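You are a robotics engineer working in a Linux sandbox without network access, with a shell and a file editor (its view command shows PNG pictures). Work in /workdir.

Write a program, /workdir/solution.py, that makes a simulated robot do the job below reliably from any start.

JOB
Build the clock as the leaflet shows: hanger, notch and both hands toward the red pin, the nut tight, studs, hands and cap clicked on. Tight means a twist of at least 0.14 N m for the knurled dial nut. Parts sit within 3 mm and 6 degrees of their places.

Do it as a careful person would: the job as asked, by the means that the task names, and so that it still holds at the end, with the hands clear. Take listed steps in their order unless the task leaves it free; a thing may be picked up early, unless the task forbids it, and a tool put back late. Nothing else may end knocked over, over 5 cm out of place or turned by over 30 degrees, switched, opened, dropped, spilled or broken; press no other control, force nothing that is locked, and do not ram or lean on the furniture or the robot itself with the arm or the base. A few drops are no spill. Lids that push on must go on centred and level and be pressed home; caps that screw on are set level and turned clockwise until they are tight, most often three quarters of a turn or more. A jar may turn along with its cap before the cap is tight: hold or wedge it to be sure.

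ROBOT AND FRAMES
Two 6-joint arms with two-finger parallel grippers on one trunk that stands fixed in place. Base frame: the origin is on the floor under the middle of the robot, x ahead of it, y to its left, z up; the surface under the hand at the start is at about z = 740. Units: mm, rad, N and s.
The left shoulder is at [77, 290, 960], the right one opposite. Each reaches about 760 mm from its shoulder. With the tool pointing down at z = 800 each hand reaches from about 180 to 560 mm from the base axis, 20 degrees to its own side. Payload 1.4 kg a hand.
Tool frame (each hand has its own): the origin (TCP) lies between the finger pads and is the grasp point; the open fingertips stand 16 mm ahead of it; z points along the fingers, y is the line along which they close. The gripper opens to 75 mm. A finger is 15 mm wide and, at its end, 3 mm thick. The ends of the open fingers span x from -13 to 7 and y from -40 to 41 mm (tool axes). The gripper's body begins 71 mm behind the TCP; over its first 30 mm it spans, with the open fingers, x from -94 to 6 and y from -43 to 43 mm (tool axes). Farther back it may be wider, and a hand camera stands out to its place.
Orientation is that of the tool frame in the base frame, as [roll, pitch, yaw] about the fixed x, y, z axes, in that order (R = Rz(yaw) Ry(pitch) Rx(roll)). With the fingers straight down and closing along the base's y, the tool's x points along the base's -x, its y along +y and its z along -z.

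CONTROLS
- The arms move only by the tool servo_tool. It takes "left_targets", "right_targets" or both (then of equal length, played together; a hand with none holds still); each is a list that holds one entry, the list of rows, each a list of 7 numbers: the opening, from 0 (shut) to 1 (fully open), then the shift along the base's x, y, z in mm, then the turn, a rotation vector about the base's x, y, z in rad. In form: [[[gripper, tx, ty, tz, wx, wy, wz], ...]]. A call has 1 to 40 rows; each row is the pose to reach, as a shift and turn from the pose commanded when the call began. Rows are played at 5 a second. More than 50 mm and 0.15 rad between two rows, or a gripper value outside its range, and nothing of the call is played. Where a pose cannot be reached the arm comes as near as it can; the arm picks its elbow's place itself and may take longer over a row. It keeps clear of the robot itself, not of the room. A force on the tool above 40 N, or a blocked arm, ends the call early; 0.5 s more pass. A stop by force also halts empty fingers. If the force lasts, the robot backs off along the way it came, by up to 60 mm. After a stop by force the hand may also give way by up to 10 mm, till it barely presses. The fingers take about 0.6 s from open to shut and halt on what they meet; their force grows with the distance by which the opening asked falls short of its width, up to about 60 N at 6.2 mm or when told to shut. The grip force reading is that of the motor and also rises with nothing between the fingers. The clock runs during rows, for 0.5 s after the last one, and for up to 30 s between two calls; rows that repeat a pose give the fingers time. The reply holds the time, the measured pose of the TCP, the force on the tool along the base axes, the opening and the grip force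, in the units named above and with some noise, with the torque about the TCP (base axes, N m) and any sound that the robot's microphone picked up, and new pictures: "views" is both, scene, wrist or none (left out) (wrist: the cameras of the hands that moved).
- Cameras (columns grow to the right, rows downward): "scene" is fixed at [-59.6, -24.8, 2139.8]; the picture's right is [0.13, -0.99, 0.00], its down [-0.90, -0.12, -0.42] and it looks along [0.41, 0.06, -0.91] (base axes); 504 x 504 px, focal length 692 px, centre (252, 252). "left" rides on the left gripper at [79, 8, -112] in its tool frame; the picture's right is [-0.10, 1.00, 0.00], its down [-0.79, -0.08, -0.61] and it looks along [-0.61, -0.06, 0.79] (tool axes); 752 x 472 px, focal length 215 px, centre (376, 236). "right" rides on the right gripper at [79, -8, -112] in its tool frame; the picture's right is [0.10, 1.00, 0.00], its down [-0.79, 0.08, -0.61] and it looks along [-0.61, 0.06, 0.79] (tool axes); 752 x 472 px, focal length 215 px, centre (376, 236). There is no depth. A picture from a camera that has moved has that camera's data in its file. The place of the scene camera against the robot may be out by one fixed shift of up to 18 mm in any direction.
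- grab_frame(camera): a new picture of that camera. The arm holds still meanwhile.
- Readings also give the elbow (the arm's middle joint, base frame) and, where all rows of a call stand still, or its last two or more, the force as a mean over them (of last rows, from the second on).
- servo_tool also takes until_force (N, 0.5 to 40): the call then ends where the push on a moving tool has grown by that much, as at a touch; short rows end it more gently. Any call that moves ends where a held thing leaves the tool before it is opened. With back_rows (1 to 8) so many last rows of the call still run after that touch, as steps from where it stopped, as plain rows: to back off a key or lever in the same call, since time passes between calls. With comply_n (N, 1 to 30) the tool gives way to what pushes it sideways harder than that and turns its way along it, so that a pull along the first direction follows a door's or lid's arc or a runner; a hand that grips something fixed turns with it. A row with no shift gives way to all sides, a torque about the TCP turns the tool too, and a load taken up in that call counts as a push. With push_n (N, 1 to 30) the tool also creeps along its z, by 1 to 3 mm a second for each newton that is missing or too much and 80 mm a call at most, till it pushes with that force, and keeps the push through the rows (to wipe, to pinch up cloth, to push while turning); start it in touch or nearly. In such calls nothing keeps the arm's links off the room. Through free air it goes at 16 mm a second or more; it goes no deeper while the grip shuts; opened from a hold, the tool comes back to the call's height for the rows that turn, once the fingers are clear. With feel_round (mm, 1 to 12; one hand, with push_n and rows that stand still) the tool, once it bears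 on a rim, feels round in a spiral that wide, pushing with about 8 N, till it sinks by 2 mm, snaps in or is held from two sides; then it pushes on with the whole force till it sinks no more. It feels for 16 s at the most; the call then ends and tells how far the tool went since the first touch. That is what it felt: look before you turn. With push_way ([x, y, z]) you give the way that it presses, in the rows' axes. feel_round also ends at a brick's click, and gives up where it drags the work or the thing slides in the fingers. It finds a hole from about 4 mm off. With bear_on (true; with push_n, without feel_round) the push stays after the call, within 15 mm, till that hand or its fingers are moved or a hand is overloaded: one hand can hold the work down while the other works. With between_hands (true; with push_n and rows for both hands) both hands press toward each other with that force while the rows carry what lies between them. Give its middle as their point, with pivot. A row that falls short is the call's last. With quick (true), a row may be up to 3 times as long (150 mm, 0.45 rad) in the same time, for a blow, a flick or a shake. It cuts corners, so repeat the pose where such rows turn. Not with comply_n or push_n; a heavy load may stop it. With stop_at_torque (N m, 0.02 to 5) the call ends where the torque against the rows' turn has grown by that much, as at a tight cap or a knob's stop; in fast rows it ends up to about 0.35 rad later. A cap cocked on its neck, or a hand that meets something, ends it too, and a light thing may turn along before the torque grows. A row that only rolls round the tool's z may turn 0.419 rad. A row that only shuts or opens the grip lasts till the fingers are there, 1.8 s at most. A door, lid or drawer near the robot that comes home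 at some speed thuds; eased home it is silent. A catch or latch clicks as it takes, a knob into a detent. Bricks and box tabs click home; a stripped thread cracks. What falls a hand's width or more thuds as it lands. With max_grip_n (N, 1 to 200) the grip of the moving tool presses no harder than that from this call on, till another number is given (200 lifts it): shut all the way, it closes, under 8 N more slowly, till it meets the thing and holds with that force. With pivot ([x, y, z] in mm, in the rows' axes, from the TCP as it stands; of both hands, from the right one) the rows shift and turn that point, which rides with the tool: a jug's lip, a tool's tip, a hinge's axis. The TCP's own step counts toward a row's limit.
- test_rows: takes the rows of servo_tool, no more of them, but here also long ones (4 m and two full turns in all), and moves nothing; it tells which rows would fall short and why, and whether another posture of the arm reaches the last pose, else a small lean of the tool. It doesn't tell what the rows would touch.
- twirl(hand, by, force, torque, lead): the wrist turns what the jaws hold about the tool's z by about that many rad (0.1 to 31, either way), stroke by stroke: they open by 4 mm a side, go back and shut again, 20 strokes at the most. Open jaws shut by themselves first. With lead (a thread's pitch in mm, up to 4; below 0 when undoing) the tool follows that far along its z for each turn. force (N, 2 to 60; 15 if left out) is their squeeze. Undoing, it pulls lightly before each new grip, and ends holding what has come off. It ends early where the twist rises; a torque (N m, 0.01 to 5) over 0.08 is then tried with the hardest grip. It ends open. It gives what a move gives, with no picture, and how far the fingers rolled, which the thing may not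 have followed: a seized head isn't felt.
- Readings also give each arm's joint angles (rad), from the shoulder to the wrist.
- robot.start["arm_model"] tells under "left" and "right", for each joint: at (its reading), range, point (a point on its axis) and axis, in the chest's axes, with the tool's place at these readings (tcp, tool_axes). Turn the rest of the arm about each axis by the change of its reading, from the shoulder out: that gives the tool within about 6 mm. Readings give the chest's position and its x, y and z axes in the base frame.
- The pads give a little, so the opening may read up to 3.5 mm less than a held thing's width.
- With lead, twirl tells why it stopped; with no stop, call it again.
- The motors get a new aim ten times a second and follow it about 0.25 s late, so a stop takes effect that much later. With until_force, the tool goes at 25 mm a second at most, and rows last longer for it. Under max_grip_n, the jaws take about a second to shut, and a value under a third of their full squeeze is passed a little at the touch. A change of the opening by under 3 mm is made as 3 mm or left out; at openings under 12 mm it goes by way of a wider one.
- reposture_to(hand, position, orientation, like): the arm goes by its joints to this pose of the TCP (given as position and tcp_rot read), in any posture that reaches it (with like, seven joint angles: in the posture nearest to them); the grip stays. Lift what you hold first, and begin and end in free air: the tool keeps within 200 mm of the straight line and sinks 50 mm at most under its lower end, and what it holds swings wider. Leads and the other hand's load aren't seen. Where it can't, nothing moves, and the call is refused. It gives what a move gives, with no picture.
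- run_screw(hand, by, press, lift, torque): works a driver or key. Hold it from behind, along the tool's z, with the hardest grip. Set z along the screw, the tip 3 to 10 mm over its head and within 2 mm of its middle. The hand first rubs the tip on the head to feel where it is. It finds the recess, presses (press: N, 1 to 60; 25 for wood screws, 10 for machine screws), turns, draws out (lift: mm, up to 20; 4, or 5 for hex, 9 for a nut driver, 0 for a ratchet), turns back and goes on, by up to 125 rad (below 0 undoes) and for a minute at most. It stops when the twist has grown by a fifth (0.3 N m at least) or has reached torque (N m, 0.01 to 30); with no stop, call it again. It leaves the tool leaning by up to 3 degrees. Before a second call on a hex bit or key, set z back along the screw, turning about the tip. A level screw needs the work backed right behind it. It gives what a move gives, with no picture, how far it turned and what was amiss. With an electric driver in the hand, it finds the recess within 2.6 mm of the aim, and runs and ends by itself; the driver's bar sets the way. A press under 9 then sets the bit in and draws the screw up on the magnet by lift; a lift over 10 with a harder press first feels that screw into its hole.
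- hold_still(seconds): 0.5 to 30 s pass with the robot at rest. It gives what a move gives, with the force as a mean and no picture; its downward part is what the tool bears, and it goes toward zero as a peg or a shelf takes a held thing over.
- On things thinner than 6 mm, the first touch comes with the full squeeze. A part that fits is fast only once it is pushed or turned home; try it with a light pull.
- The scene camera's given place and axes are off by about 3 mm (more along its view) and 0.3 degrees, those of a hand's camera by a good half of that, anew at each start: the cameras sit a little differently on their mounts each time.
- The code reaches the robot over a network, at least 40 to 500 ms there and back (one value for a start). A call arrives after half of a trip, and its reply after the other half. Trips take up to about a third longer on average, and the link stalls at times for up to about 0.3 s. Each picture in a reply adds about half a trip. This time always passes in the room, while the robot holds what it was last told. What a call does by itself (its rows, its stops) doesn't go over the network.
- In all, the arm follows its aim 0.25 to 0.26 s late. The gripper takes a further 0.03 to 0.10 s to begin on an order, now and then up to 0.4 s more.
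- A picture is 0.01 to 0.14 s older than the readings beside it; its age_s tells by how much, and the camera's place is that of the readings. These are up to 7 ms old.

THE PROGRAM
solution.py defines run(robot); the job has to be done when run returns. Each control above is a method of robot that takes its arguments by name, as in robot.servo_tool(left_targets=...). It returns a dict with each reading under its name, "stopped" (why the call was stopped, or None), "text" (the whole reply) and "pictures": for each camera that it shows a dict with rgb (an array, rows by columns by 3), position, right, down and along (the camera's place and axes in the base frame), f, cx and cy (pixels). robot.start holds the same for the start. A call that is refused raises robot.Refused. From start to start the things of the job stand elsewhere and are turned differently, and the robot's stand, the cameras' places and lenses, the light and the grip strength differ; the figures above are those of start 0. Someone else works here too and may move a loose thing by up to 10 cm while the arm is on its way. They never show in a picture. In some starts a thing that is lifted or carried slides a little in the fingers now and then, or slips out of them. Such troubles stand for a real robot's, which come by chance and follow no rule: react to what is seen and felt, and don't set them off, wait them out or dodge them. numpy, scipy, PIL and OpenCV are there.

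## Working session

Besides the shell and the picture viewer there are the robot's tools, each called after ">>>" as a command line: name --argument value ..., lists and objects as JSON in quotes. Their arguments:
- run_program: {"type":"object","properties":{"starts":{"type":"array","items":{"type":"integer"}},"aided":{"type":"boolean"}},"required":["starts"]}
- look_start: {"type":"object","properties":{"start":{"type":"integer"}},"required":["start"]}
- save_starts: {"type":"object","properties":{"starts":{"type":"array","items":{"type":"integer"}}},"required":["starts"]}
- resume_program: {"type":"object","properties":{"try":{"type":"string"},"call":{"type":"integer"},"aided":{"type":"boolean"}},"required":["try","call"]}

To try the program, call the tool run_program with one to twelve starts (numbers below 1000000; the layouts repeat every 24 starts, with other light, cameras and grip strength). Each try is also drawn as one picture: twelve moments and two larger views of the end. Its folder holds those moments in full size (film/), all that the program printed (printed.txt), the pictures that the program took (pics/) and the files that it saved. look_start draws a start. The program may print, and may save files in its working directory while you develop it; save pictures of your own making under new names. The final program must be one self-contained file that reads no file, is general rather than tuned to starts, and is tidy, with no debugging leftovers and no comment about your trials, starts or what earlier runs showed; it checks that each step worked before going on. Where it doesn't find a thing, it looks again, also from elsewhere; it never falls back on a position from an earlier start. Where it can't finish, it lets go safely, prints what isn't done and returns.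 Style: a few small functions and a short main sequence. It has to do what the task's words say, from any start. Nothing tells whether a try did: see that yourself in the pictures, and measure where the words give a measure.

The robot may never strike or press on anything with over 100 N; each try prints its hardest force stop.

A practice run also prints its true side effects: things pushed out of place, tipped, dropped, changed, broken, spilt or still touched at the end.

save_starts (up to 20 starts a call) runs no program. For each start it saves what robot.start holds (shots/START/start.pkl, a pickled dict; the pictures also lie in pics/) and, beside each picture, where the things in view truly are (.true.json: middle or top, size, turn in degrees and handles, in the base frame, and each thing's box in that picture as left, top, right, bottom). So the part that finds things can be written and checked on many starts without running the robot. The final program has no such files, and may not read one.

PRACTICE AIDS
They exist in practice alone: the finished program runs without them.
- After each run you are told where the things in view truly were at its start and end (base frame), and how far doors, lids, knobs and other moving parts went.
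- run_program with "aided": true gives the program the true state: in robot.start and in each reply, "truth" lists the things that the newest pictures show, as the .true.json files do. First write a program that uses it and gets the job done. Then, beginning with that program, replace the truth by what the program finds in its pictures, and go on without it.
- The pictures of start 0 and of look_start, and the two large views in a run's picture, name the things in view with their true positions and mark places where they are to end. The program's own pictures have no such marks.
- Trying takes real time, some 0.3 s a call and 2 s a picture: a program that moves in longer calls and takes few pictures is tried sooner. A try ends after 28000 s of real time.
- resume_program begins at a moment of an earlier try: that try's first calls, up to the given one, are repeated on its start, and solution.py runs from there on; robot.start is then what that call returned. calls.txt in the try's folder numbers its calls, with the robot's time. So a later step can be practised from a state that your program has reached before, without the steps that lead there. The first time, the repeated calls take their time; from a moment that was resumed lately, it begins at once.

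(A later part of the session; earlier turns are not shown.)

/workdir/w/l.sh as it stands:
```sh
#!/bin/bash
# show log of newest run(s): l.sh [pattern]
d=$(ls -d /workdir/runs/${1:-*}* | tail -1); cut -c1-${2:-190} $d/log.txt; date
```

```bash
cd /workdir; cat src/e_survey.py src/f_planning.py src/g_bench.py
```

```text
# ------------------------------------------------------- finding and calibrating

FLAT = (6, 6, 0, 0, 0, .15)             # freedom of a thing that stands on something known
ANY_WAY = (6, 6, 3, .15, .15, .15)
SURE = .85                              # a match that leaves no doubt
MARK_HEIGHTS = {"grey": (749.5, .5), "brass": (744, 2), "red": (741.5, .3)}


def calibrate_mount(arm, views):
    """Finds the camera's true place on the hand from the fingertips in its pictures."""
    shifts = []
    for view in views:
        tips = Thing("fingertips", view.tool, fingers(view.gap, FINGER[:3]))
        if fit(tips, [view], (3, 3, 3, 0, 0, 0), (8, 5, 3, 2)) > .45:
            shifts.append(place(inv(view.tool) @ tips.pose))
    if shifts:
        arm.mount = frame(-np.median(shifts, 0)) @ arm.mount


def marks(view):
    """The small coloured patches that stand alone on the table: (colour, pixel)."""
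    for colour in MARK_HEIGHTS:
        _, owner, boxes, _ = cv2.connectedComponentsWithStats(np.uint8(view.labels & LABEL[colour] > 0))
        for k, (x, y, width, height, area) in enumerate(boxes):
            if 20 < area < 1500 and min(x, y) > 5 and x + width < owner.shape[1] - 5:
                window = np.s_[y - 5:y + height + 5, x - 5:x + width + 5]
                rim = (cv2.dilate(np.uint8(owner[window] == k), np.ones((11, 11)))
                       > cv2.dilate(np.uint8(owner[window] == k), np.ones((7, 7))))
                if np.mean(view.labels[window][rim] & LABEL["table"] > 0) > .8:
                    yield colour, np.array([x + (width - 1) / 2, y + (height - 1) / 2])


def calibrate_roughly(arms, views):
    """Matches the marks among the views, ever more closely, and calibrates the arms on them."""
    seen = [(view, *mark) for view in views for mark in marks(view)]
    for radius in (70, 35, 18, 10, 10):
        spots = [view.cast(pixel[None], MARK_HEIGHTS[colour][0])[0] for view, colour, pixel in seen]
        near = [k for k, spot in enumerate(spots) if on_bench(spot) and seen[k][0].worth(spot)]
        apart = (pdist([spots[k] + 1e3 * LABEL[seen[k][1]] * Z for k in near])
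                 + 1e3 * (pdist([[views.index(seen[k][0])] for k in near]) == 0))
        groups = fcluster(linkage(apart, "average"), radius, "distance")
        sightings, freedom = [], {}
        for group in np.flatnonzero(np.bincount(groups) > 2):
            members = np.array(near)[groups == group]
            mark = Thing("mark", frame(np.median([spots[k] for k in members], 0)))
            freedom[mark] = (50, 50, MARK_HEIGHTS[seen[members[0]][1]][1], 0, 0, 0)
            sightings += [(seen[k][0], mark, np.zeros((2, 3)), np.eye(2), [seen[k][2]] * 2)
                          for k in members]
        adjust(sightings, freedom, radius / 12, arms)
        for view in views:
            view.aim_camera()


def calibrate_finely(arms, views, things):
    for reach in (4, 3, 2):
        adjust(edge_sightings(views, things, reach), dict.fromkeys(things, FLAT), reach / 2, arms)
        for view in views:
            view.aim_camera()


def top_view(views, height, *colours):
    """How well the views show each cell of the map at a height, and how much in each colour."""
    points = np.dstack([CELLS, np.full(MAP_SIZE, height)])
    votes = np.zeros((1 + len(colours),) + MAP_SIZE, np.float32)
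    for view in views:
        labels = sample(view.labels, view.project(points), UNSEEN)
        votes += view.worth(points) * [labels != UNSEEN, *(labels & LABEL[c] > 0 for c in colours)]
    return votes


def relief(things):
    """A map of how high the things stand."""
    tops = np.zeros(MAP_SIZE, np.float32)
    pieces = [carry(thing.pose, corners) for thing in things for _, corners in thing.pieces]
    for corners in sorted(pieces, key=lambda corners: corners[:, 2].max()):
        cells = (corners[:, 1::-1] - MAP_LOW[::-1]) / CELL
        cv2.fillConvexPoly(tops, np.int32(cells[hull_of(cells)].round()), corners[:, 2].max())
    return tops


def widened(tops, margin):
    size = 2 * round(margin / CELL) + 1
    return cv2.dilate(tops, cv2.getStructuringElement(cv2.MORPH_ELLIPSE, (size, size)))


def footprint(things, margin=0):
    return widened(relief(things), margin) > 0


def table_map(views):
    """The cells that the table's top covers."""
    seen, table = top_view(views, TABLE, "table")
    bare = cv2.morphologyEx(np.uint8(table > .6 * seen), cv2.MORPH_OPEN, np.ones((15, 15)))
    return cv2.fillConvexPoly(bare, cv2.convexHull(cv2.findNonZero(bare)), 1) > 0


def leaflet_map(views, jig):
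    """The cells under and behind the leaflet, which stands beyond the jig."""
    seen, table, teal = top_view(views, TABLE + 2, "table", "teal")
    covered = (table <= .25 * seen) & (teal <= .5 * seen) & (CELLS[..., 0] > jig.pose[0, 3] + 150)
    covered = cv2.morphologyEx(np.uint8(covered), cv2.MORPH_OPEN, np.ones((9, 31)))
    return np.maximum.accumulate(widened(covered, 4)) > 0


def likely_spots(thing, views, taken, rest):
    """Where the colour of a thing's main piece shows most, other than on cells that are taken."""
    colour, corners = thing.pieces[0]
    height = rest + (corners[:, 2].max() if thing.name in ("jig", "dial") else corners[:, 2].mean())
    seen, table, own = top_view(views, height, "table", colour)
    share = own / (own + table + .2 * seen + .1) * on_bench(CELLS) * ~taken
    depth, width, _ = np.ptp(corners, axis=0) / CELL
    share = cv2.GaussianBlur(share.astype(np.float32), (0, 0), sigmaX=width / 4, sigmaY=depth / 4)
    peaks = np.argwhere((share > .15) & (share == cv2.dilate(share, np.ones((7, 7)))))
    peaks = peaks[np.argsort(-share[tuple(peaks.T)])][:8 if width < 20 else 3]
    return [(*(CELLS[tuple(peak)] - corners[:, :2].mean(0)), rest) for peak in peaks]


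def resting(thing, lean):
    """A stud's pose when it rests on a level top with that lean, its head over the origin."""
    pose = about(Y, lean) @ frame((0, 0, -9))
    return raised(pose, -thing.corners(pose)[:, 2].min())


def stances(thing):
    """The ways in which a thing may rest, as groups of poses about the origin."""
    turns = about(Z, np.arange(0, 360, 6))
    if thing.name in ("movement", "dial", "hour hand", "minute hand"):
        return [turns]
    if thing.pieces[0][0] == "wood":
        return [about(Z, np.arange(-30, 31, 3))]
    if thing.name != "stud":
        return [np.eye(4)[None]]
    upright, flipped, lying, leaning = (resting(thing, lean) for lean in (0, 180, 90, 50))
    return [upright[None], raised(upright, 9)[None], flipped[None],
            *np.split(turns[::2] @ lying, 6), *np.split(turns[::2] @ leaning, 6)]


def agreement(thing, views, poses):
    """How much of a thing would show its own colours in each of these poses."""
    score = 0
    for colour, corners in thing.pieces:
        if colour:
            inner = carry(poses, corners.mean(0) + .75 * (corners - corners.mean(0)))
            score = score + sum(
                (sample(view.labels, view.project(inner)) & LABEL[colour] > 0).mean(-1) for view in views)
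    return score


def normals_seen(view, thing, pixels):
    """The normal of a thing's surface at each pixel, zero where it isn't seen."""
    rays = view.rays(pixels)
    depth, normals = np.full(len(rays), np.inf), np.zeros(rays.shape)
    for _, corners in thing.pieces:
        planes = ConvexHull(carry(thing.pose, corners) - place(view.camera)).equations
        facing = rays @ planes[:, :3].T + 1e-9
        entries = np.where(facing < 0, -planes[:, 3] / facing, 0)
        exits = np.where(facing > 0, -planes[:, 3] / facing, np.inf)
        hit = entries.max(1) < np.minimum(exits.min(1), depth)
        depth[hit], normals[hit] = entries.max(1)[hit], planes[entries.argmax(1)[hit], :3]
    return normals


def unexplained(view, stud, spot):
    """The share of the light and shade round a spot that a stud's surfaces don't account for."""
    corners = view.project(box((-10, 10), (-10, 10), (-2, 18)) + spot)
    pixels = np.dstack(np.meshgrid(*np.linspace(corners.min(0), corners.max(0), 40).T))
    normals = normals_seen(view, stud, pixels.reshape(-1, 2)).reshape(40, 40, 3)
    terms = np.dstack([normals, normals[..., 2].clip(0), norm(normals, axis=2)])
    terms = cv2.GaussianBlur(terms, (0, 0), max(32 / np.ptp(corners, axis=0).mean(), .3))
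    beside = (1 - terms[..., 4:]) * np.dstack([pixels - corners.mean(0), np.ones((40, 40))])
    seen = sample(view.labels, pixels, UNSEEN) != UNSEEN
    terms = np.dstack([terms, beside])[seen]
    shade = np.sqrt(sample(view.rgb, pixels, smooth=True)[seen].mean(1))
    left = shade - terms @ np.linalg.lstsq(terms, shade, rcond=None)[0]
    return (left.var() + .01) / (shade.var() + .01)


def best_views(views, spot, count):
    """The views that show a spot best."""
    return [view for view in sorted(views, key=lambda view: view.shows(spot))[-count:] if view.shows(spot)]


def locate(thing, views, spot, groups, spread):
    """Tries a thing near a spot in each group of stances; gives the best match and its pose.
    A stud's outline is much the same in any stance, so its shading counts as well."""
    views = best_views(views, np.add(spot, thing.pieces[0][1].mean(0)), 6)
    shifts, results = frame(spot + box(*[np.linspace(-spread, spread, 5)] * 2, (0,))), []
    for group in groups if views else ():
        poses = (shifts[:, None] @ group).reshape(-1, 4, 4)
        likely = agreement(thing, views, poses) - norm(place(poses) - spot, axis=1) / 500
        trial = Thing(thing.name, poses[likely.argmax()])
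        match = fit(trial, views, FLAT, (7, 4, 3, 2) if spread > 4 else (4, 3, 2))
        if not results and (match > SURE or match < .15 and thing.name == "stud"):
            return match, trial.pose
        merit = match - .05 * bool(results)
        if thing.name == "stud":
            merit -= np.mean([np.log(unexplained(view, trial, spot)) for view in views])
        results.append((merit, match, trial.pose))
    return max(results, key=lambda result: result[0])[1:] if results else (0, None)


# -------------------------------------------------------------------- planning

# How a part is taken: its width there, the height of the fingertips' middle on it, the squeeze.
GRIPS = {
    "movement": (8, 24, 60), "rubber washer": (24, 4.3, 4), "brass washer": (21.8, 4.3, 15),
    "nut": (21, 6, 60), "stud": (13.8, 9.5, 60), "hour hand": (13.8, 7.5, 60),
    "minute hand": (13.8, 7.5, 60), "cap": (13, 7.8, 60),
}
ROOM = 11                               # by which the fingers open wider than a part
HEADINGS, TILTS = np.arange(0, 360, 10), np.arange(-30, 61, 5)
TURNS = about(Z, HEADINGS)
BALLS = np.array(                       # that fill a hand up to its wrist: centre and radius
    [(0, 0, 8, 10), (-10, 0, -12, 20), (35, 0, -105, 22), (79, 0, -112, 24)]
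    + [(x, side * y, z, 27) for x, y, z in ((-28, 12, -38), (-20, 20, -72), (-68, 20, -72)) for side in (1, -1)]
    + [(-44, 0, -125, 36), (-44, 0, -180, 38)], float)
TRUNK = Thing("trunk", np.eye(4), [(None, box((0, 165), (-400, 400), (0, 905)))])


def fingertip(tilt):
    """The middle of the fingertips' lower corner, in the tool's frame."""
    return np.multiply.outer(np.clip(tilt / 15, -1, 1), 3 * X) + 13.3 * Z


def square_grasps(thing):
    """Poses of the tool in a part's frame that close squarely across its axis, and their costs."""
    heading, tilt = box(HEADINGS, np.arange(-140, 220, 5) if thing.name == "stud" else TILTS).T
    over_blade = thing.name.endswith("hand") * (abs(np.sin(np.radians(heading))) > .4)
    height = GRIPS[thing.name][1] + (thing.name == "stud") * np.clip(9 * np.cos(np.radians(tilt)), -4.5, 4.5)
    return aimed(np.outer(height, Z), attitude(heading, tilt), fingertip(tilt)), 2 * over_blade


def rough_grasps(thing):
    """The same for grasps that only do to bring a part, as it lies, out into the open."""
    width, height, _ = GRIPS[thing.name]
    heading, tilt, roll = box(HEADINGS, TILTS, np.arange(-40, 41, 10)).T
    turns, spot = attitude(heading, tilt, roll), place(thing.pose @ frame(height * Z))
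    dip = abs(turns[:, 2, 1]) * (width + ROOM + 5) / 2
    lift = np.maximum(thing.corners()[:, 2].min() + dip + 4.3 - spot[2], 0)
    return inv(thing.pose) @ raised(aimed(spot, turns, fingertip(tilt)), lift), abs(roll) / 3


def hand_points(width):
    """Points on the hand with its camera, and where its fingers pass as they close on a width."""
    depths, *section = np.array(FINGER[::-1]).T
    ball = box(*[(-1, -.4, .4, 1)] * 3)
    points = [box(np.linspace(-94, 6, 6), np.linspace(-44, 44, 5), (-64, -100)),
              box((-76, -12), (-32, 32), (-140, -200)),
              17 * ball / norm(ball, axis=1)[:, None] + (79, 0, -112)]
    for z in (16.3, 14.9, 11, 6, 0, -7, -15, -25, -37, -52):
        low, high, thick = (np.interp(z, depths, values) for values in section)
        across = np.linspace(width / 2, (width + ROOM) / 2 + thick, 3)
        points.append(box(np.linspace(low, high, 3 if z > -10 else 5), np.r_[across, -across], (z,)))
    return np.concatenate(points)


def sunk(points, tops):
    """How far each set of points reaches into what stands on a map."""
    return (tops[cell_at(points)] - points[..., 2]).max(-1)


def effort(arm, tools, width, tops):
    """How awkward each pose of the tool is for an arm, infinite where it won't do."""
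    q, spare = arm.solve(tools)
    spare = np.minimum(spare, arm.solve(raised(tools, 20))[1])
    can = np.flatnonzero(spare > 0)
    points = hand_points(width)
    points[points[:, 0] > 60, 1] += 8 * arm.side
    points = carry(tools[can], points)
    tilt = np.degrees(np.arcsin(-tools[can, 2, 0]))
    cost = np.full(len(tools), np.inf)
    cost[can] = 20 / (spare[can] + 3) + ((tilt - 25) / 25) ** 2 + (q[can, 4:] ** 2).sum(1) / 4
    for margin, penalty in ((2, np.inf), (4, 2), (6, 1), (10, .5)):
        cost[can[sunk(points, widened(tops, margin)) > -1]] += penalty
    return cost


def efforts(arms, thing, grasps, poses, tops, slant, toll=None):
    """The effort of holding a part in each pose, by each arm and grasp whose fingers then close
    along a line with no more than that slant. A toll for the tool's poses may come on top."""
    up = np.einsum("pi,gij->pgj", poses[:, 2, :3], grasps[:, :3, :3])
    which = np.nonzero((abs(up[..., 1]) < slant) & (up[..., 2] < -.49) & (up[..., 0] < .55))
    tools = poses[which[0]] @ grasps[which[1]]
    _, first, same = np.unique((tools.reshape(-1, 16) @ np.sqrt(np.arange(2, 18))).round(9),
                               return_index=True, return_inverse=True)
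    table = np.full((len(poses), len(arms), len(grasps)), np.inf, np.float32)
    for k, arm in enumerate(arms):
        cost = effort(arm, tools[first], GRIPS[thing.name][0], tops)
        if toll:
            cost[cost < np.inf] += toll(arm, tools[first][cost < np.inf])
        table[which[0], k, which[1]] = cost[same]
    return table


def crowding(arm, tools, others):
    """How much each pose of an arm's tool and each one of the other arm's get in each other's way."""
    mine, theirs = (carry(poses, BALLS[:, :3]) for poses in (tools, others))
    gap = np.min([(norm(mine[:, None, None, k] - theirs, axis=-1) - BALLS[:, 3]).min(-1) - radius
                  for k, radius in enumerate(BALLS[:, 3])], 0)
    crossed = arm.side * (mine[:, None, -1, 1] - theirs[:, -1, 1]) < 100
    return np.where(crossed | (gap < 20), np.inf, np.maximum(5 - gap / 10, 0) ** 2)


def free_poses(thing, lying, tops, count):
    """Poses in which a part, lying in one of these ways, fits on free spots before both arms."""
    room = cv2.distanceTransform(np.uint8(tops < TABLE), cv2.DIST_L2, 5) * CELL
    merit = np.minimum(room, 60) - norm(CELLS - (370, 0), axis=-1) / 6 - 100 * (room < 25)
    poses = []
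    for _ in range(count):
        spot = CELLS[np.unravel_index(merit.argmax(), MAP_SIZE)]
        merit[norm(CELLS - spot, axis=-1) < 70] = -np.inf
        poses += [frame((*spot, TABLE)) @ TURNS @ way for way in lying]
    poses = np.concatenate(poses)
    return poses[sunk(thing.corners(poses) * (1, 1, 0) + TABLE * Z, widened(tops, 12)) < 0]


def next_move(arms, thing, goals, tops, toll):
    """The first move of the easiest way to bring a part to one of the goals, if need be by way of
    free spots: (arm, grasp, where to, whether that is a goal), or None."""
    leans = (0, 50, 100, 180) if thing.name == "stud" else ()
    rests = free_poses(thing, [resting(thing, lean) for lean in leans] or [np.eye(4)], tops, 4)
    poses, (grasps, costs) = np.concatenate([goals, rests]), square_grasps(thing)
    now = efforts(arms, thing, grasps, thing.pose[None], tops, .08)
    then = np.concatenate([efforts(arms, thing, grasps, goals, tops, .08, toll),
                           efforts(arms, thing, grasps, rests, tops, .08)])
    left = np.r_[np.zeros(len(goals)), np.full(len(rests), np.inf)]
    for _ in range(3):
        onward = (then + left[:, None, None]).min(0) + costs
        left[len(goals):] = (then[len(goals):] + onward).min((1, 2)) + 4
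    total = now + costs + then + left[:, None, None]
    target, arm, grasp = np.unravel_index(total.argmin(), total.shape)
    if total.min() < np.inf:
        return arms[arm], grasps[grasp], poses[target], target < len(goals)


def least_effort(arms, thing, tops):
    """How awkward the easiest grasp of a part is, as it lies."""
    grasps, costs = rough_grasps(thing)
    return (efforts(arms, thing, grasps, thing.pose[None], tops, 1) + costs).min()


def move_aside(arms, thing, tops, tops_later):
    """The easiest move that brings a part, as it lies, to a free spot."""
    grasps, costs = rough_grasps(thing)
    now = efforts(arms, thing, grasps, thing.pose[None], tops, 1)[0] + costs
    best = np.argsort(now.min(0))[:30]
    lying = frame(-place(thing.pose) * (1, 1, 0) - thing.corners()[:, 2].min() * Z) @ thing.pose
    rests = free_poses(thing, [lying], tops_later, 3)
    total = now[:, best] + efforts(arms, thing, grasps[best], rests, np.maximum(tops, tops_later), 1)
    target, arm, grasp = np.unravel_index(total.argmin(), total.shape)
    if total.min() < np.inf:
        return arms[arm], grasps[best[grasp]], rests[target], False


# ------------------------------------------------------------------- the bench

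PARTS = ("movement", "minute hand", "hour hand", "rubber washer", "nut", "brass washer", "cap") + ("stud",) * 4
CUP_TOP = TABLE + 52

# Poses to look from: bearing, distance from the arm's root, height, heading off the bearing, tilt
# and roll. They are given for the left arm and mirrored for the right one.
PARK = (50, 300, 970, 0, 0, 0)
LOOKS = ((45, 330, 960, 0, 5, 0), (35, 300, 890, 10, -10, -20), (30, 450, 920, -10, 20, 30), (20, 320, 940, -25, 30, -10),
         (0, 485, 900, 15, 13, -15), (-5, 540, 890, -10, 42, 50), (-10, 400, 875, 50, 30, -5),
         (-10, 300, 875, 0, -12, -50), (-20, 460, 965, 0, 22, 10), (-30, 455, 880, 75, 5, 15),
         (-35, 520, 875, -70, 30, 15), (-38, 520, 875, 0, 18, -15), (-45, 400, 875, 25, 40, -45),
         (-55, 340, 890, 15, 0, 55), (-58, 440, 960, -15, 15, 0))


def outlook(arm, look):
    bearing, distance, height, heading, tilt, roll = look
    spot = place(arm.root @ about(Z, arm.side * bearing) @ frame(distance * X))
    return frame((*spot[:2], height)) @ attitude(arm.side * (bearing + heading), tilt, arm.side * roll)


class Bench:
    """The arms and what they know of the things before them."""

    def __init__(self, robot):
        self.robot, self.arms = robot, [Arm(robot, "left"), Arm(robot, "right")]
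        self.jig, self.dial, self.cup, self.rack, self.rail = (
            Thing(name) for name in ("jig", "dial", "cup", "rack", "rail"))
        self.loose, self.built = [Thing(name) for name in PARTS], []
        self.table, self.leaflet = np.ones(MAP_SIZE, bool), np.zeros(MAP_SIZE, bool)

    def things(self, *but):
        every = [self.jig, self.dial, self.cup, self.rack, self.rail] + self.loose + self.built
        return [thing for thing in every if thing.pose is not None and thing not in but]

    def tops(self, things):
        return np.maximum(relief(things + [TRUNK]), np.float32(np.where(self.leaflet, 2000, TABLE - 4)))

    def other(self, arm):
        return self.arms[arm is self.arms[0]]

    def park(self, arm):
        if not arm.parked:
            arm.rise()
            arm.hold = np.eye(4)
            arm.travel(outlook(arm, PARK))
            arm.rise()
            arm.parked = True

    def picture(self, arm):
        return View(arm, self.robot.grab_frame(camera=arm.name)["pictures"][arm.name])

    def look(self, arm):
        return self.picture(arm).blank_gripper()

    def reach(self, arm, pose, gap, hold=np.eye(4)):
        """Brings an empty hand to a pose, with the other arm out of its way."""
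        self.park(self.other(arm))
        arm.rise()
        arm.hold, arm.gap = hold, gap
        arm.travel(pose)

    def picture_from(self, arm, tool, gap):
        self.reach(arm, tool, gap)
        return self.picture(arm)

    def survey(self):
        """Looks the table over with both hands, calibrates the arms and finds the things."""
        views = []
        for arm in self.arms:
            View(arm, self.robot.start["pictures"][arm.name])
            own = [self.picture_from(arm, outlook(arm, look), 30 if k % 5 == 2 else 75)
                   for k, look in enumerate(LOOKS)]
            calibrate_mount(arm, own)
            views += [view.blank_gripper() for view in own]
        calibrate_roughly(self.arms, views)
        for _ in range(2):
            for thing in self.things():
                thing.pose = None
            self.table = table_map(views)
            for thing in (self.jig, self.dial):
                if not self.find(thing, views, .35):
                    self.search(thing, (450, 0))
            self.leaflet = leaflet_map(views, self.jig)
            self.cup.pose = raised(self.dial.pose, TABLE - CUP_TOP)
            for thing in [self.rack, self.rail] + self.loose:
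                self.find(thing, views, .35)
            calibrate_finely(self.arms, views, self.things())

    def floors(self, thing):
        """The level tops on which a thing may lie: their heights, and the cells where it can't."""
        others = [other for other in self.things(thing, self.dial)
                  if (thing.name, other.name) not in (("stud", "nut"), ("dial", "cup"))]
        yield CUP_TOP if thing is self.dial else TABLE, ~self.table | self.leaflet | footprint(others)
        if thing.has_fallen:
            tops = relief(self.things(thing))
            for top, cells in zip(*np.unique(tops[tops > 0], return_counts=True)):
                if cells > 500:
                    yield float(top), tops != top

    def find(self, thing, views, least):
        """Looks for a thing all over the views; tells whether it was found."""
        size, results = np.ptp(thing.pieces[0][1][:, 1]), [(least, None)]
        for k, (floor, taken) in enumerate(self.floors(thing)):
            for spot in likely_spots(thing, views, taken, floor):
                match, pose = locate(thing, views, spot, stances(thing), max(3, size / 14))
                if match > least and not taken[cell_at(carry(pose, thing.pieces[0][1]).mean(0))]:
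                    results.append((match - .1 * (k > 0), pose))
                    if match > SURE:
                        break
        thing.pose = max(results, key=lambda result: result[0])[1]
        return thing.pose is not None

    def search(self, thing, spot):
        """Looks for a thing from one place after another, beginning near a spot."""
        tour = [(arm, outlook(arm, look)) for arm in self.arms for look in LOOKS]
        tour.sort(key=lambda stop: norm(place(stop[1] @ frame(60 * Z))[:2] - spot[:2]))
        thing.pose, views = None, []
        for arm, tool in tour:
            views.append(self.picture_from(arm, tool, 60).blank_gripper())
            if self.find(thing, views, max(.62 - .03 * len(views), .35)):
                if thing.name != "stud" or sum(view.shows(place(thing.pose)) for view in views) > 1.7:
                    return
        thing.pose = None
        raise Trouble(f"the {thing.name} can't be found")

    def is_still_there(self, thing, view):
        """Tells whether a close view shows a thing where it was, and if so refines its pose."""
        near = [other for other in self.things(thing)
                if norm(other.corners() - place(thing.pose), axis=1).min() < 90]
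        view.allow_for_glare(thing, near)
        match, pose = locate(thing, [view], place(thing.pose), [frame(-place(thing.pose)) @ thing.pose[None]], 4)
        if match < .45 or thing.distance_to(pose) > 6:
            return False
        thing.pose = pose
        return True
```

```bash
cd /workdir; cat w/dev.py w/cfg.py w/build.py w/s.sh w/vv.py w/ed.py
```

```text
# development wrapper: logs, checkpoints, resume
import os;os.environ['OPENBLAS_NUM_THREADS']='1';os.environ['OMP_NUM_THREADS']='1'
import sys,pickle,json,glob,time,types,traceback,builtins
M=types.ModuleType('clk');sys.modules['clk']=M
for f in sorted(glob.glob('/workdir/src/*.py')):exec(compile(open(f).read(),f,'exec'),M.__dict__)
import numpy as np,cv2
from numpy.linalg import inv,norm
np.set_printoptions(precision=1,suppress=True,linewidth=200)
CFG={};exec(open('/workdir/w/cfg.py').read(),CFG)
LOG=[];M.TRIES=CFG.get('tries',M.TRIES);M.LANDINGS=CFG.get('landings',M.LANDINGS)
def log(*a):
    open('log.txt','a').write(' '.join(('%.2f'%x if isinstance(x,float) else str(x)) for x in a)+'\n')
def say(*a):
    log('##',*a)
    if not str(a[0]).startswith('  '):builtins.print(*a)
M.print=say
class Rob:
    def __init__(s,r):s.r=r;s.start=r.start;s.Refused=r.Refused;s.n=0;s.t=0;s.truth=[];s.pics=0
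    def __getattr__(s,k):
        f=getattr(s.r,k)
        def g(**kw):
            t0=time.time();o=f(**kw);s.n+=1;open('times.txt','a').write('%d %s %.1f %.1f\n'%(s.n,k,o.get('time',s.t)-s.t,time.time()-t0));s.t=o.get('time',s.t)
            if o.get('truth'):s.truth=o['truth']
            if k=='grab_frame':s.pics+=1
            if o.get('stopped') or o.get('heard') or 'out of reach' in o['text']:log('   !!',s.n,o.get('stopped'),o.get('heard'),' '.join(l for l in o['text'].split('\n') if 'reach' in l)[:400] if 'out of reach' in o['text'] else '',*([o['left_joint angles'],o['right_joint angles']] if 'out of reach' in o['text'] else []))
            return o
        return g
R=None
def tru(name,near=None):
    c=[t for t in R.truth if (name in t['name'] and not(name=='dial' and ('nut' in t['name'] or 'washer' in t['name'] or 'stud' in t['name'])))]
    if near is not None:c.sort(key=lambda t:norm(np.array(t['centre'][:2])-near[:2]))
    return 'TRUE %s yaw %s tilt %s'%(c[0]['centre'],c[0].get('yaw'),c[0].get('tilt')) if c else ''
def desc(T):return '%s h%.0f t%.0f r%.0f'%(M.place(T),M.wrapped(M.heading_of(T[:3,1])-90),np.degrees(np.arcsin(-T[2,0])),np.degrees(np.arcsin(T[2,1])))
def wrap(owner,name,pre=None,post=None):
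    f=getattr(owner,name)
    def g(*a,**k):
        if pre:pre(*a,**k)
        o=f(*a,**k)
        if post:post(o,*a,**k)
        return o
    setattr(owner,name,g)
wrap(M,'pick',lambda b,a,t,g:log(R.n,'pick',a.name,t.name,M.place(t.pose),'lean %.0f'%M.lean_of(t.pose),desc(t.pose@g)),lambda o,b,a,t,g:log(R.n,'  picked, opening',a.opening,'tool off',M.place(a.tool)-M.place(t.pose@g)))
wrap(M,'put_down',lambda b,a,p:log(R.n,'put_down',a.name,M.place(p),'lean %.0f'%M.lean_of(p),desc(p@inv(a.hold))))
wrap(M.Bench,'search',lambda b,t,s:log(R.n,'search',t.name,np.array(s)),lambda o,b,t,s:log(R.n,'  found',M.place(t.pose),'lean %.0f'%M.lean_of(t.pose),tru(t.name,M.place(t.pose))))
def still(o,b,t,v):log(R.n,'  still',o,None if t.pose is None else M.place(t.pose),'yaw',None if t.pose is None else M.yaw_of(t.pose),tru(t.name,M.place(t.pose)))
wrap(M.Bench,'is_still_there',None,still)
H={}
wrap(M,'line_up',lambda b,a,base,s,e:(H.update(h=a.hold),log(R.n,'line_up',a.name,desc(s@inv(a.hold)),'spare %.0f'%a.solve(s@inv(a.hold))[1])),lambda o,b,a,base,s,e:log(R.n,'  hold change',a.held[:3,:3]@M.place(inv(H['h'])@a.hold),'%.1f deg'%M.yaw_of(inv(H['h'])@a.hold),'seat change',M.place(o)-M.place(s),'held',M.place(a.held),tru(a.load.name,M.place(s))))
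wrap(M.Arm,'sink',None,lambda o,a,p,*r,**k:log(R.n,'    sink',a.name[0],M.place(a.held)-M.place(p),'F',a.reply[a.name+'_force']))
wrap(M.Arm,'press',None,lambda o,a,f:log(R.n,'    press',a.name[0],f,M.place(a.held),'F',a.reply[a.name+'_force'],a.heard))
wrap(M.Arm,'push',lambda a,f:H.update(p=M.place(a.held)),lambda o,a,f:log(R.n,'    push',a.name[0],f,'moved',M.place(a.held)-H['p'],a.heard))
wrap(M.Arm,'can_follow',None,lambda o,a,p:log(R.n,'    can_follow',o,desc(a.true_pose(p[-1]))))
wrap(M,'build_in',lambda b,a,base,s:H.update(n=a.load.name),lambda o,b,a,base,s:log(R.n,'  built',M.place(s),tru(H['n'],M.place(s))))
wrap(M.Arm,'set_gap',None,lambda o,a,g,*r:CFG.get('gaps') and log(R.n,'    gap',g,a.opening,desc(a.tool)))
FITS=[]
def fitlog(o,t,views,*a,**k):
    if len(views)==1 and CFG.get('draw',1) and H.get('on'):
        v=views[0];FITS.append((R.n,t.name,t.pose,t.pieces,o,v))
wrap(M,'fit',None,fitlog)
def flush():
    seen={}
    for n,name,pose,pieces,o,v in FITS:
        seen.setdefault(n,dict(rgb=cv2.imencode('.jpg',v.rgb,[1,97])[1],camera=v.camera,tool=v.tool,q=v.q,gap=v.gap,arm=v.arm.name,f=v.focus,mid=v.middle,fits=[]))['fits'].append((name,pose,o))
    for n,d in seen.items():pickle.dump(d,open(f'v{n}.pkl','wb'))
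    FITS.clear()
def save(b,k):
    b.robot=None
    for a in b.arms:a.robot=None;a.reply={x:y for x,y in a.reply.items() if x!='pictures'}
    pickle.dump((b,k,R.n),open(f'ck{k}.pkl','wb'))
    b.robot=R
    for a in b.arms:a.robot=R
def run(robot):
    global R
    R=Rob(robot);t0=time.time()
    if CFG.get('resume'):
        b,k,R.n=pickle.load(open('/workdir/runs/'+CFG['resume'],'rb'));b.robot=R
        for a in b.arms:a.robot=R
        b.__dict__.setdefault('table',np.ones(M.MAP_SIZE,bool))
        for t in b.things()+b.loose:t.__dict__.setdefault('has_fallen',False)
    else:b,k=M.Bench(R),0
    try:
        while k<min(len(M.STEPS),CFG.get('until',99)):
            H['on']=k>0
            log('=====',k,M.STEPS[k][0],'call',R.n,'time',R.t,'real %.0f'%(time.time()-t0))
            ok=M.attempt(b,M.STEPS[k][1]);flush()
            if not ok:break
            if k==0:
                for t in b.things():log('   ',t.name,M.place(t.pose),'yaw %.1f lean %.0f'%(M.yaw_of(t.pose),M.lean_of(t.pose)))
                log('    missing',[t.name for t in b.loose+[b.rack,b.rail] if t.pose is None])
            k+=1;save(b,k)
        if CFG.get('extra'):CFG['extra'](M,b,R,log)
        for a in b.arms:M.attempt(b,lambda b:b.park(a))
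    except Exception:
        flush();say(traceback.format_exc()[-900:])
    say('END at step',k,'of',len(M.STEPS),'calls',R.n,'time',R.t,'real %.0f'%(time.time()-t0))
until=99;tries=3
import glob,re
s=''.join(open(f).read() for f in sorted(glob.glob('/workdir/src/*.py')))
s=re.sub(r'^ *print\("   (?:[^\n]*,\n)?[^\n]*\n','',s,flags=re.M)
open('/workdir/w/final.py','w').write(s);compile(s,'final','exec')
print(len(s.split('\n')),'lines; prints:',re.findall(r'print\(.*',s),'long:',[k+1 for k,l in enumerate(s.split('\n')) if len(l)>110])
#!/bin/bash
# short log
d=$(ls -d /workdir/runs/${1:-*}* | tail -1); grep -v "^    [a-z ]* \[\|press\|stroke 0.0\|None snap\|can_follow True\|line_up" $d/log.txt | sed 's/  */ /g; s/ F \[.*//; s/\[ /[/g' | cut -c1-${2:-150}; date
# vv.py RUN call[:name] ... -> crops with fitted outlines (w/a.png); 'F' suffix = full picture
exec(open('/workdir/w/base.py').read())
d=sorted(glob.glob('/workdir/runs/'+sys.argv[1]+'*'))[-1];ims=[]
def getview(d,n):
    D=pickle.load(open(f'{d}/v{n}.pkl','rb'));v=View.__new__(View);v.rgb=cv2.imdecode(D['rgb'],1);v.camera,v.focus,v.middle,v.tool,v.gap=D['camera'],D['f'],D['mid'],D['tool'],D['gap'];return v,D
for a in sys.argv[2:]:
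    full=a.endswith('F');v,D=getview(d,a.rstrip('F'))
    print(a,[(n,round(float(o),2),place(p).round(1).tolist()) for n,p,o in D['fits']])
    T=[Thing(n,p) for n,p,o in D['fits']];small=[t for t in T if t.name not in('dial','jig')] or T
    if full:ims.append(draw(v,T,sc=1,reach=0));continue
    p=v.project(small[0].corners());c=(p.min(0)+p.max(0))/2;r=int(min(np.ptp(p,axis=0).max()/2+22,190));c=np.clip(c,(0,0),(751,471)).astype(int)
    B=(c[0]-r,c[1]-r,c[0]+r,c[1]+r);ims+=[draw(v,[],B,300/2/r),draw(v,small[:1]+[t for t in T if t not in small],B,300/2/r,reach=0)]
sheet(ims,2 if full else 4)
def sub(f,a,b):
    f='/workdir/src/'+[x for x in __import__('os').listdir('/workdir/src') if x.startswith(f)][0] if len(f)==1 else f
    s=open(f).read();assert s.count(a)==1,(f,a,s.count(a));open(f,'w').write(s.replace(a,b))
def fn(f,name,new):
    """replace a top-level def (or method if new is indented)"""
    import re
    f='/workdir/src/'+[x for x in __import__('os').listdir('/workdir/src') if x.startswith(f)][0]
    s=open(f).read();ind=re.match(r' *',new).group() if new else ''
    m=re.search(r'^%sdef %s\(.*?(?=^\n*%s\S|\Z)'%(ind,name,' {0,%d}'%len(ind)),s,re.S|re.M);assert m,name
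    open(f,'w').write(s[:m.start()]+new+s[m.end():])
```

```bash
cd /workdir; w/l.sh 070 170 | head -150; python3 w/vv.py 070 140F; cat w/off.py
```

```text
===== 0 finding the parts call 0 time 0 real 0
    jig [ 511.8 -148.7  740. ] yaw -0.1 lean 0
    dial [567.1  86.7 792. ] yaw -35.1 lean 0
    cup [567.3  86.6 740. ] yaw -35.0 lean 0
    rack [ 557.5 -389.5  740. ] yaw 0.2 lean 0
    rail [ 447.1 -339.4  740. ] yaw 0.0 lean 0
    movement [304.3 117.4 740. ] yaw 159.9 lean 0
    minute hand [386.1  54.5 740. ] yaw 22.0 lean 0
    hour hand [539.5 173.4 740. ] yaw -3.8 lean 0
    rubber washer [ 446.7 -248.4  740. ] yaw 0.0 lean 0
    nut [ 380.5 -117.4  740. ] yaw 0.0 lean 0
    brass washer [ 463.5 -362.3  740. ] yaw 0.0 lean 0
    cap [ 335.7 -544.7  740. ] yaw 0.0 lean 0
    stud [429.8 -33.7 740. ] yaw 0.0 lean 0
    stud [ 634.7 -246.7  740. ] yaw 0.0 lean 0
    stud [ 641.1 -284.7  740. ] yaw 0.0 lean 0
    stud [ 274.2 -361.7  740. ] yaw 0.0 lean 0
    missing []
===== 1 making room call 72 time 160.10 real 148
===== 2 the movement call 72 time 160.10 real 155
72 pick right movement [304.3 117.4 740. ] lean 0 [305.7 114.9 777.3] h120 t25 r0
74   still True [302.4 119.1 740. ] yaw 160.35 TRUE [303.0, 119.0, 769.0] yaw 70.0 tilt 0
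78     sink r [-0.8 -0.5 -2.1] F [-0.2, -0.5, 0.8]
79   picked, opening 6.20 tool off [-0.9  0.5 -2. ]
79 line_up right [ 510.3 -147.4  805.4] h-40 t25 r-0 spare 77
82   hold change [-0.3  0.6 -0.6] 0.1 deg seat change [ 0.2  1.2 -0.5] held [ 509.1 -148.2  793.1] TRUE [527.0, -150.0, 823.0] yaw -90.0 tilt 0
##    movement [ 0.3 -1.5 -0.6]
##    built_in movement 0.52 [ 0.3 -1.  -0.3] 0.44
91   built [ 511.8 -148.7  770. ] TRUE [530.0, -151.0, 799.0] yaw -90.0 tilt 0
===== 3 the rubber washer call 91 time 231.10 real 187
92 pick right rubber washer [ 446.7 -248.4  740. ] lean 0 [ 443.9 -248.9  757.6] h10 t25 r0
94   still True [ 448.9 -247.8  740. ] yaw 0.00 TRUE [455.0, -250.0, 741.0] yaw -146.0 tilt 0
97     sink r [-0.5 -0.3  4.3] F [-0.9, -1.2, 4.8]
98     press r 1.50 [ 448.3 -248.1  740.6] F [1.6, -0.7, 2.6] 
100 search rubber washer [ 448.9 -247.8  740. ]
103   found [ 447.2 -247.4  740. ] lean 0 TRUE [455.0, -249.0, 741.0] yaw -148.0 tilt 0
## the fingers missed the rubber washer
104 pick right rubber washer [ 447.2 -247.4  740. ] lean 0 [ 444.4 -247.9  757.6] h10 t25 r0
106   still True [ 448.9 -247.2  740. ] yaw 0.00 TRUE [455.0, -249.0, 741.0] yaw -148.0 tilt 0
109     sink r [-0.4 -0.3  4.3] F [-1.9, 0.0, 5.3]
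110     press r 1.50 [ 448.3 -247.7  740.6] F [0.3, -0.1, 2.4] 
111   picked, opening 19.90 tool off [-0.7 -0.2  0.6]
111 line_up right [ 508.4 -149.9  808.2] h20 t25 r-0 spare 110
114   hold change [ 1.   0.4 -0.2] -0.0 deg seat change [ 0.4  0.3 -1. ] held [ 512.4 -147.7  841.8] TRUE [519.0, -150.0, 844.0] yaw -138.0 tilt 0
119     sink r [ 0.7  1.7 16.5] F [-1.2, -1.0, 5.3]
123     sink r [-0.5  0.6 -0.1] F [0.9, 0.8, 1.3]
##    built_in rubber washer 0.49 [-1.1  0.8  0.7] -0.00
126   built [ 511.8 -148.7  786. ] TRUE [519.0, -150.0, 787.0] yaw -138.0 tilt 0
===== 4 the dial call 126 time 304.00 real 230
##    dial 0.43 [569.   89.5 793.9]
##    dial in hand 0.24 [-0.4 -2.8 -3.2] [-0.5 -0.2  3.3] off [-2.5 -6.4 67.8] [-0.5  1.   2.9]
## the dial isn't seen in the hand
141 put_down right [569.   89.5 793.9] lean 0 [495.2  48.8 798.8] h-61 t0 r73
143     sink r [ 4.5  6.  30.6] F [-0.6, -2.0, 1.4]
144     press r 0 [573.9  95.5 822.1] F [0.7, 1.4, -0.9] 
##    dial 0.49 [569.5  92.5 793.6]
##    dial in hand 0.73 [-3.   0.8 -1.5] [-0.1  0.3 -1.2] off [-6.1 -2.8 67.1] [-0.   1.7 -1.7]
##    dial in hand 0.63 [0.1 0.6 0.3] [-0.  -0.  -0.1] off [-2.4 -1.4 58.3] [0.1 0.  0. ]
172     sink r [ 1.2 -0.1 -0.4] F [-0.5, -0.3, 0.5]
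##    dial on 0.71 [-0.9 -1.4  0.5] [-0.2  0.2  0.7]
===== 5 the brass washer call 175 time 451.10 real 323
176 pick right brass washer [ 463.5 -362.3  740. ] lean 0 [ 460.6 -362.3  757.6] h0 t25 r0
179   still True [ 464.5 -363.5  740. ] yaw 0.00 TRUE [471.0, -363.0, 741.0] yaw 177.0 tilt 0
182     sink r [-1.6 -0.8  4.2] F [-2.9, 1.2, 5.1]
183     press r 1.50 [ 462.7 -364.2  740.6] F [-0.5, -0.4, 1.6] 
185 search brass washer [ 464.5 -363.5  740. ]
190   found [ 464.1 -356.4  740. ] lean 0 TRUE [472.0, -357.0, 741.0] yaw 178.0 tilt 0
## the fingers missed the brass washer
190 pick right brass washer [ 464.1 -356.4  740. ] lean 0 [ 461.2 -356.4  757.6] h0 t25 r0
192   still True [ 465.6 -356.1  740. ] yaw 0.00 TRUE [472.0, -357.0, 741.0] yaw 178.0 tilt 0
195     sink r [-1.4 -0.5  4.2] F [-1.9, 0.4, 5.1]
196     press r 1.50 [ 464.  -356.6  740.7] F [-0.9, 0.2, 2.1] 
198 search brass washer [ 465.6 -356.1  740. ]
201   found [ 468.9 -354.8  740. ] lean 0 TRUE [477.0, -356.0, 741.0] yaw 173.0 tilt 0
## the fingers missed the brass washer
201 pick right brass washer [ 468.9 -354.8  740. ] lean 0 [ 466.  -354.8  757.6] h0 t25 r0
203   still True [ 470.8 -355.4  740. ] yaw 0.00 TRUE [477.0, -356.0, 741.0] yaw 173.0 tilt 0
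206     sink r [-1.2  1.1  4.2] F [-1.6, 0.9, 4.5]
207     press r 1.50 [ 469.4 -354.2  740.6] F [0.7, 0.0, 1.2] 
208   picked, opening 19.90 tool off [-0.4  0.8  0.4]
208 line_up right [ 509.4 -150.8  817.1] h40 t25 r0 spare 103
211   hold change [1.8 2.2 0.4] -0.0 deg seat change [-1.2 -1.6 -0.2] held [ 512.3 -146.4  841.8] TRUE [520.0, -149.0, 843.0] yaw -159.0 tilt 3
217     sink r [ 1.4  0.7 -0.5] F [0.1, -0.3, 1.0]
##    built_in brass washer 0.84 [ 1.  -0.2 -0.2] 0.00
220   built [ 511.8 -148.7  795. ] TRUE [520.0, -151.0, 796.0] yaw -160.0 tilt 0
===== 6 the nut call 220 time 546.60 real 378
221 pick right nut [ 380.5 -117.4  740. ] lean 0 [ 377.  -119.4  759. ] h30 t30 r0
223   still True [ 383.8 -116.6  740. ] yaw 0.00 TRUE [389.0, -119.0, 744.0] yaw 21.0 tilt 0
225     sink r [-0.7  0.2  0.5] F [-0.9, 0.4, 0.4]
226   picked, opening 19.60 tool off [-0.4  0.4  0.5]
226 line_up right [ 508.6 -151.4  820. ] h40 t30 r0 spare 124
229   hold change [-0.1  0.3  0.6] -0.0 deg seat change [-1.1 -1.5 -0.3] held [ 510.1 -149.8  840.7] TRUE [518.0, -152.0, 846.0] yaw 30.0 tilt 0
237     sink r [1.4 0.9 1.2] F [0.1, 0.8, 3.1]
##    built_in nut 0.47 [ 0.1 -0.   0.5] 0.00
240   built [ 511.8 -148.7  802.5] TRUE [519.0, -151.0, 807.0] yaw 31.0 tilt 0
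===== 7 tightening the nut call 240 time 583.70 real 412
##    stroke 0.03 False
##    stroke 0.00 False
##    stroke 0.05 False
##    stroke 0.08 False
##    stroke 0.06 False
##    stroke 0.02 False
##    stroke 0.04 False
##    stroke 0.01 False
##    stroke 0.02 False
##    stroke 0.01 False
##    stroke 0.08 False
##    stroke 0.04 False
##    stroke 0.02 False
##    stroke 0.07 False
   !! 304 stopped in row 4 (right hand): the torque grew by the amount asked; the commanded pose is now the measured one None 
##    stroke -0.04 True
##    twist 0.13
##    twist 0.21
##    twist 0.33
##    twist 0.43
===== 8 stud 1 call 312 time 830.60 real 656
314 pick left stud [429.8 -33.7 740. ] lean 0 [425.  -29.7 766.1] h-40 t40 r0
317   still True [431.3 -35.3 740. ] yaw 0.00 TRUE [438.0, -36.0, 747.0] yaw 149.0 tilt 0
320     sink l [-1.6  0.5 -0.6] F [-0.1, 0.6, 1.1]
321   picked, opening 12.30 tool off [-1.2  0.2 -0.7]
321 line_up left [508.2 -76.2 815.5] h-60 t40 r0 spare 45
324   hold change [ 0.6 -0.4  1.4] -0.0 deg seat change [-0.6  0.6 -0.3] held [512.6 -81.5 808.7] TRUE [520.0, -82.0, 817.0] yaw 128.0 tilt 3
325     can_follow True [ 553.1 -195.8  812.9] h30 t30 r0
327     sink r [ 0.4  1.  12.7] F [-0.4, -0.3, 2.3]
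328     press r 10 [ 558.3 -191.6  795. ] F [-2.5, -0.4, 8.6] 
329     sink l [2.1 0.  8.2] F [0.8, -0.3, 2.7]
331     sink l [ 2.  -2.   3.8] F [-1.5, 0.9, 2.4]
   !! 332 None snap 
332     push l 23 moved [ 0.3  0.4 -0.4] snap
333     press r 0 [ 560.8 -191.   798.2] F [-0.2, 0.1, 1.7] 
##    built_in stud 0.60 [-0.6  0.2 -0. ] 0.00
336   built [511.9 -82.5 790. ] TRUE [520.0, -85.0, 797.0] yaw 127.0 tilt 0
===== 9 stud 2 call 336 time 895.20 real 723
338 pick right stud [ 634.7 -246.7  740. ] lean 0 [ 629.5 -246.7  766.6] h0 t35 r0
341   still True [ 633.7 -246.7  740. ] yaw 0.00 TRUE [643.0, -248.0, 747.0] yaw 76.0 tilt 0
344     sink r [-0.3  0.7  0.4] F [0.6, -0.2, 1.4]
345   picked, opening 11.80 tool off [-0.4  0.4 -0.1]
345 line_up right [ 573.2 -151.5  816.5] h30 t35 r-0 spare 88
348   hold change [-0.3  0.5 -0.3] 0.0 deg seat change [ 0.2 -0.6 -0.9] held [ 576.7 -147.9  807.9] TRUE [586.0, -149.0, 815.0] yaw 106.0 tilt 1
349     can_follow True [460.9 -97.6 810.5] h-45 t50 r-0
351     sink l [ 2.1 -4.4 13.3] F [0.4, 0.5, 2.7]
352     press l 10 [ 470.2 -108.6  796.1] F [1.9, -1.1, 8.7] 
353     sink r [-0.2  1.6  9. ] F [-0.5, 0.6, 3.4]
354     sink r [4.3 1.2 9.4] F [0.2, -1.1, 2.2]
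356     sink r [-1.1 -0.1  4.9] F [-0.2, -1.0, 3.8]
   !! 357 None snap 
357     push r 23 moved [-0.5 -0.2 -0.2] snap
358     press l 0 [ 472.9 -110.3  800.5] F [0.5, -0.3, 0.7] 
##    built_in stud 0.64 [-1.4  0.1  0.6] 0.00
140F [('dial', 0.24, [510.9, -151.4, 864.6])]
import sys,glob,types,pickle,numpy as np,cv2
M=types.ModuleType('clk');sys.modules['clk']=M
for f in sorted(glob.glob('/workdir/src/*.py')):exec(compile(open(f).read(),f,'exec'),M.__dict__)
from numpy.linalg import norm,inv
np.set_printoptions(precision=2,suppress=True,linewidth=200)
def load(p):return pickle.load(open('/workdir/runs/'+p,'rb'))[0]
def desc(T):return '%s h%.0f t%.0f r%.0f'%(M.place(T),M.wrapped(M.heading_of(T[:3,1])-90),np.degrees(np.arcsin(-T[2,0])),np.degrees(np.arcsin(T[2,1])))
def view(run,n,b):
    D=pickle.load(open(f'/workdir/runs/{run}/v{n}.pkl','rb'));a=b.arms[D['arm']!='left'];a.q,a.slack,a.opening=D['q'],0,D['gap']
    return M.View(a,dict(rgb=cv2.imdecode(D['rgb'],1),f=D['f'],cx=D['mid'][0]+.5,cy=D['mid'][1]+.5)).blank_gripper()
```

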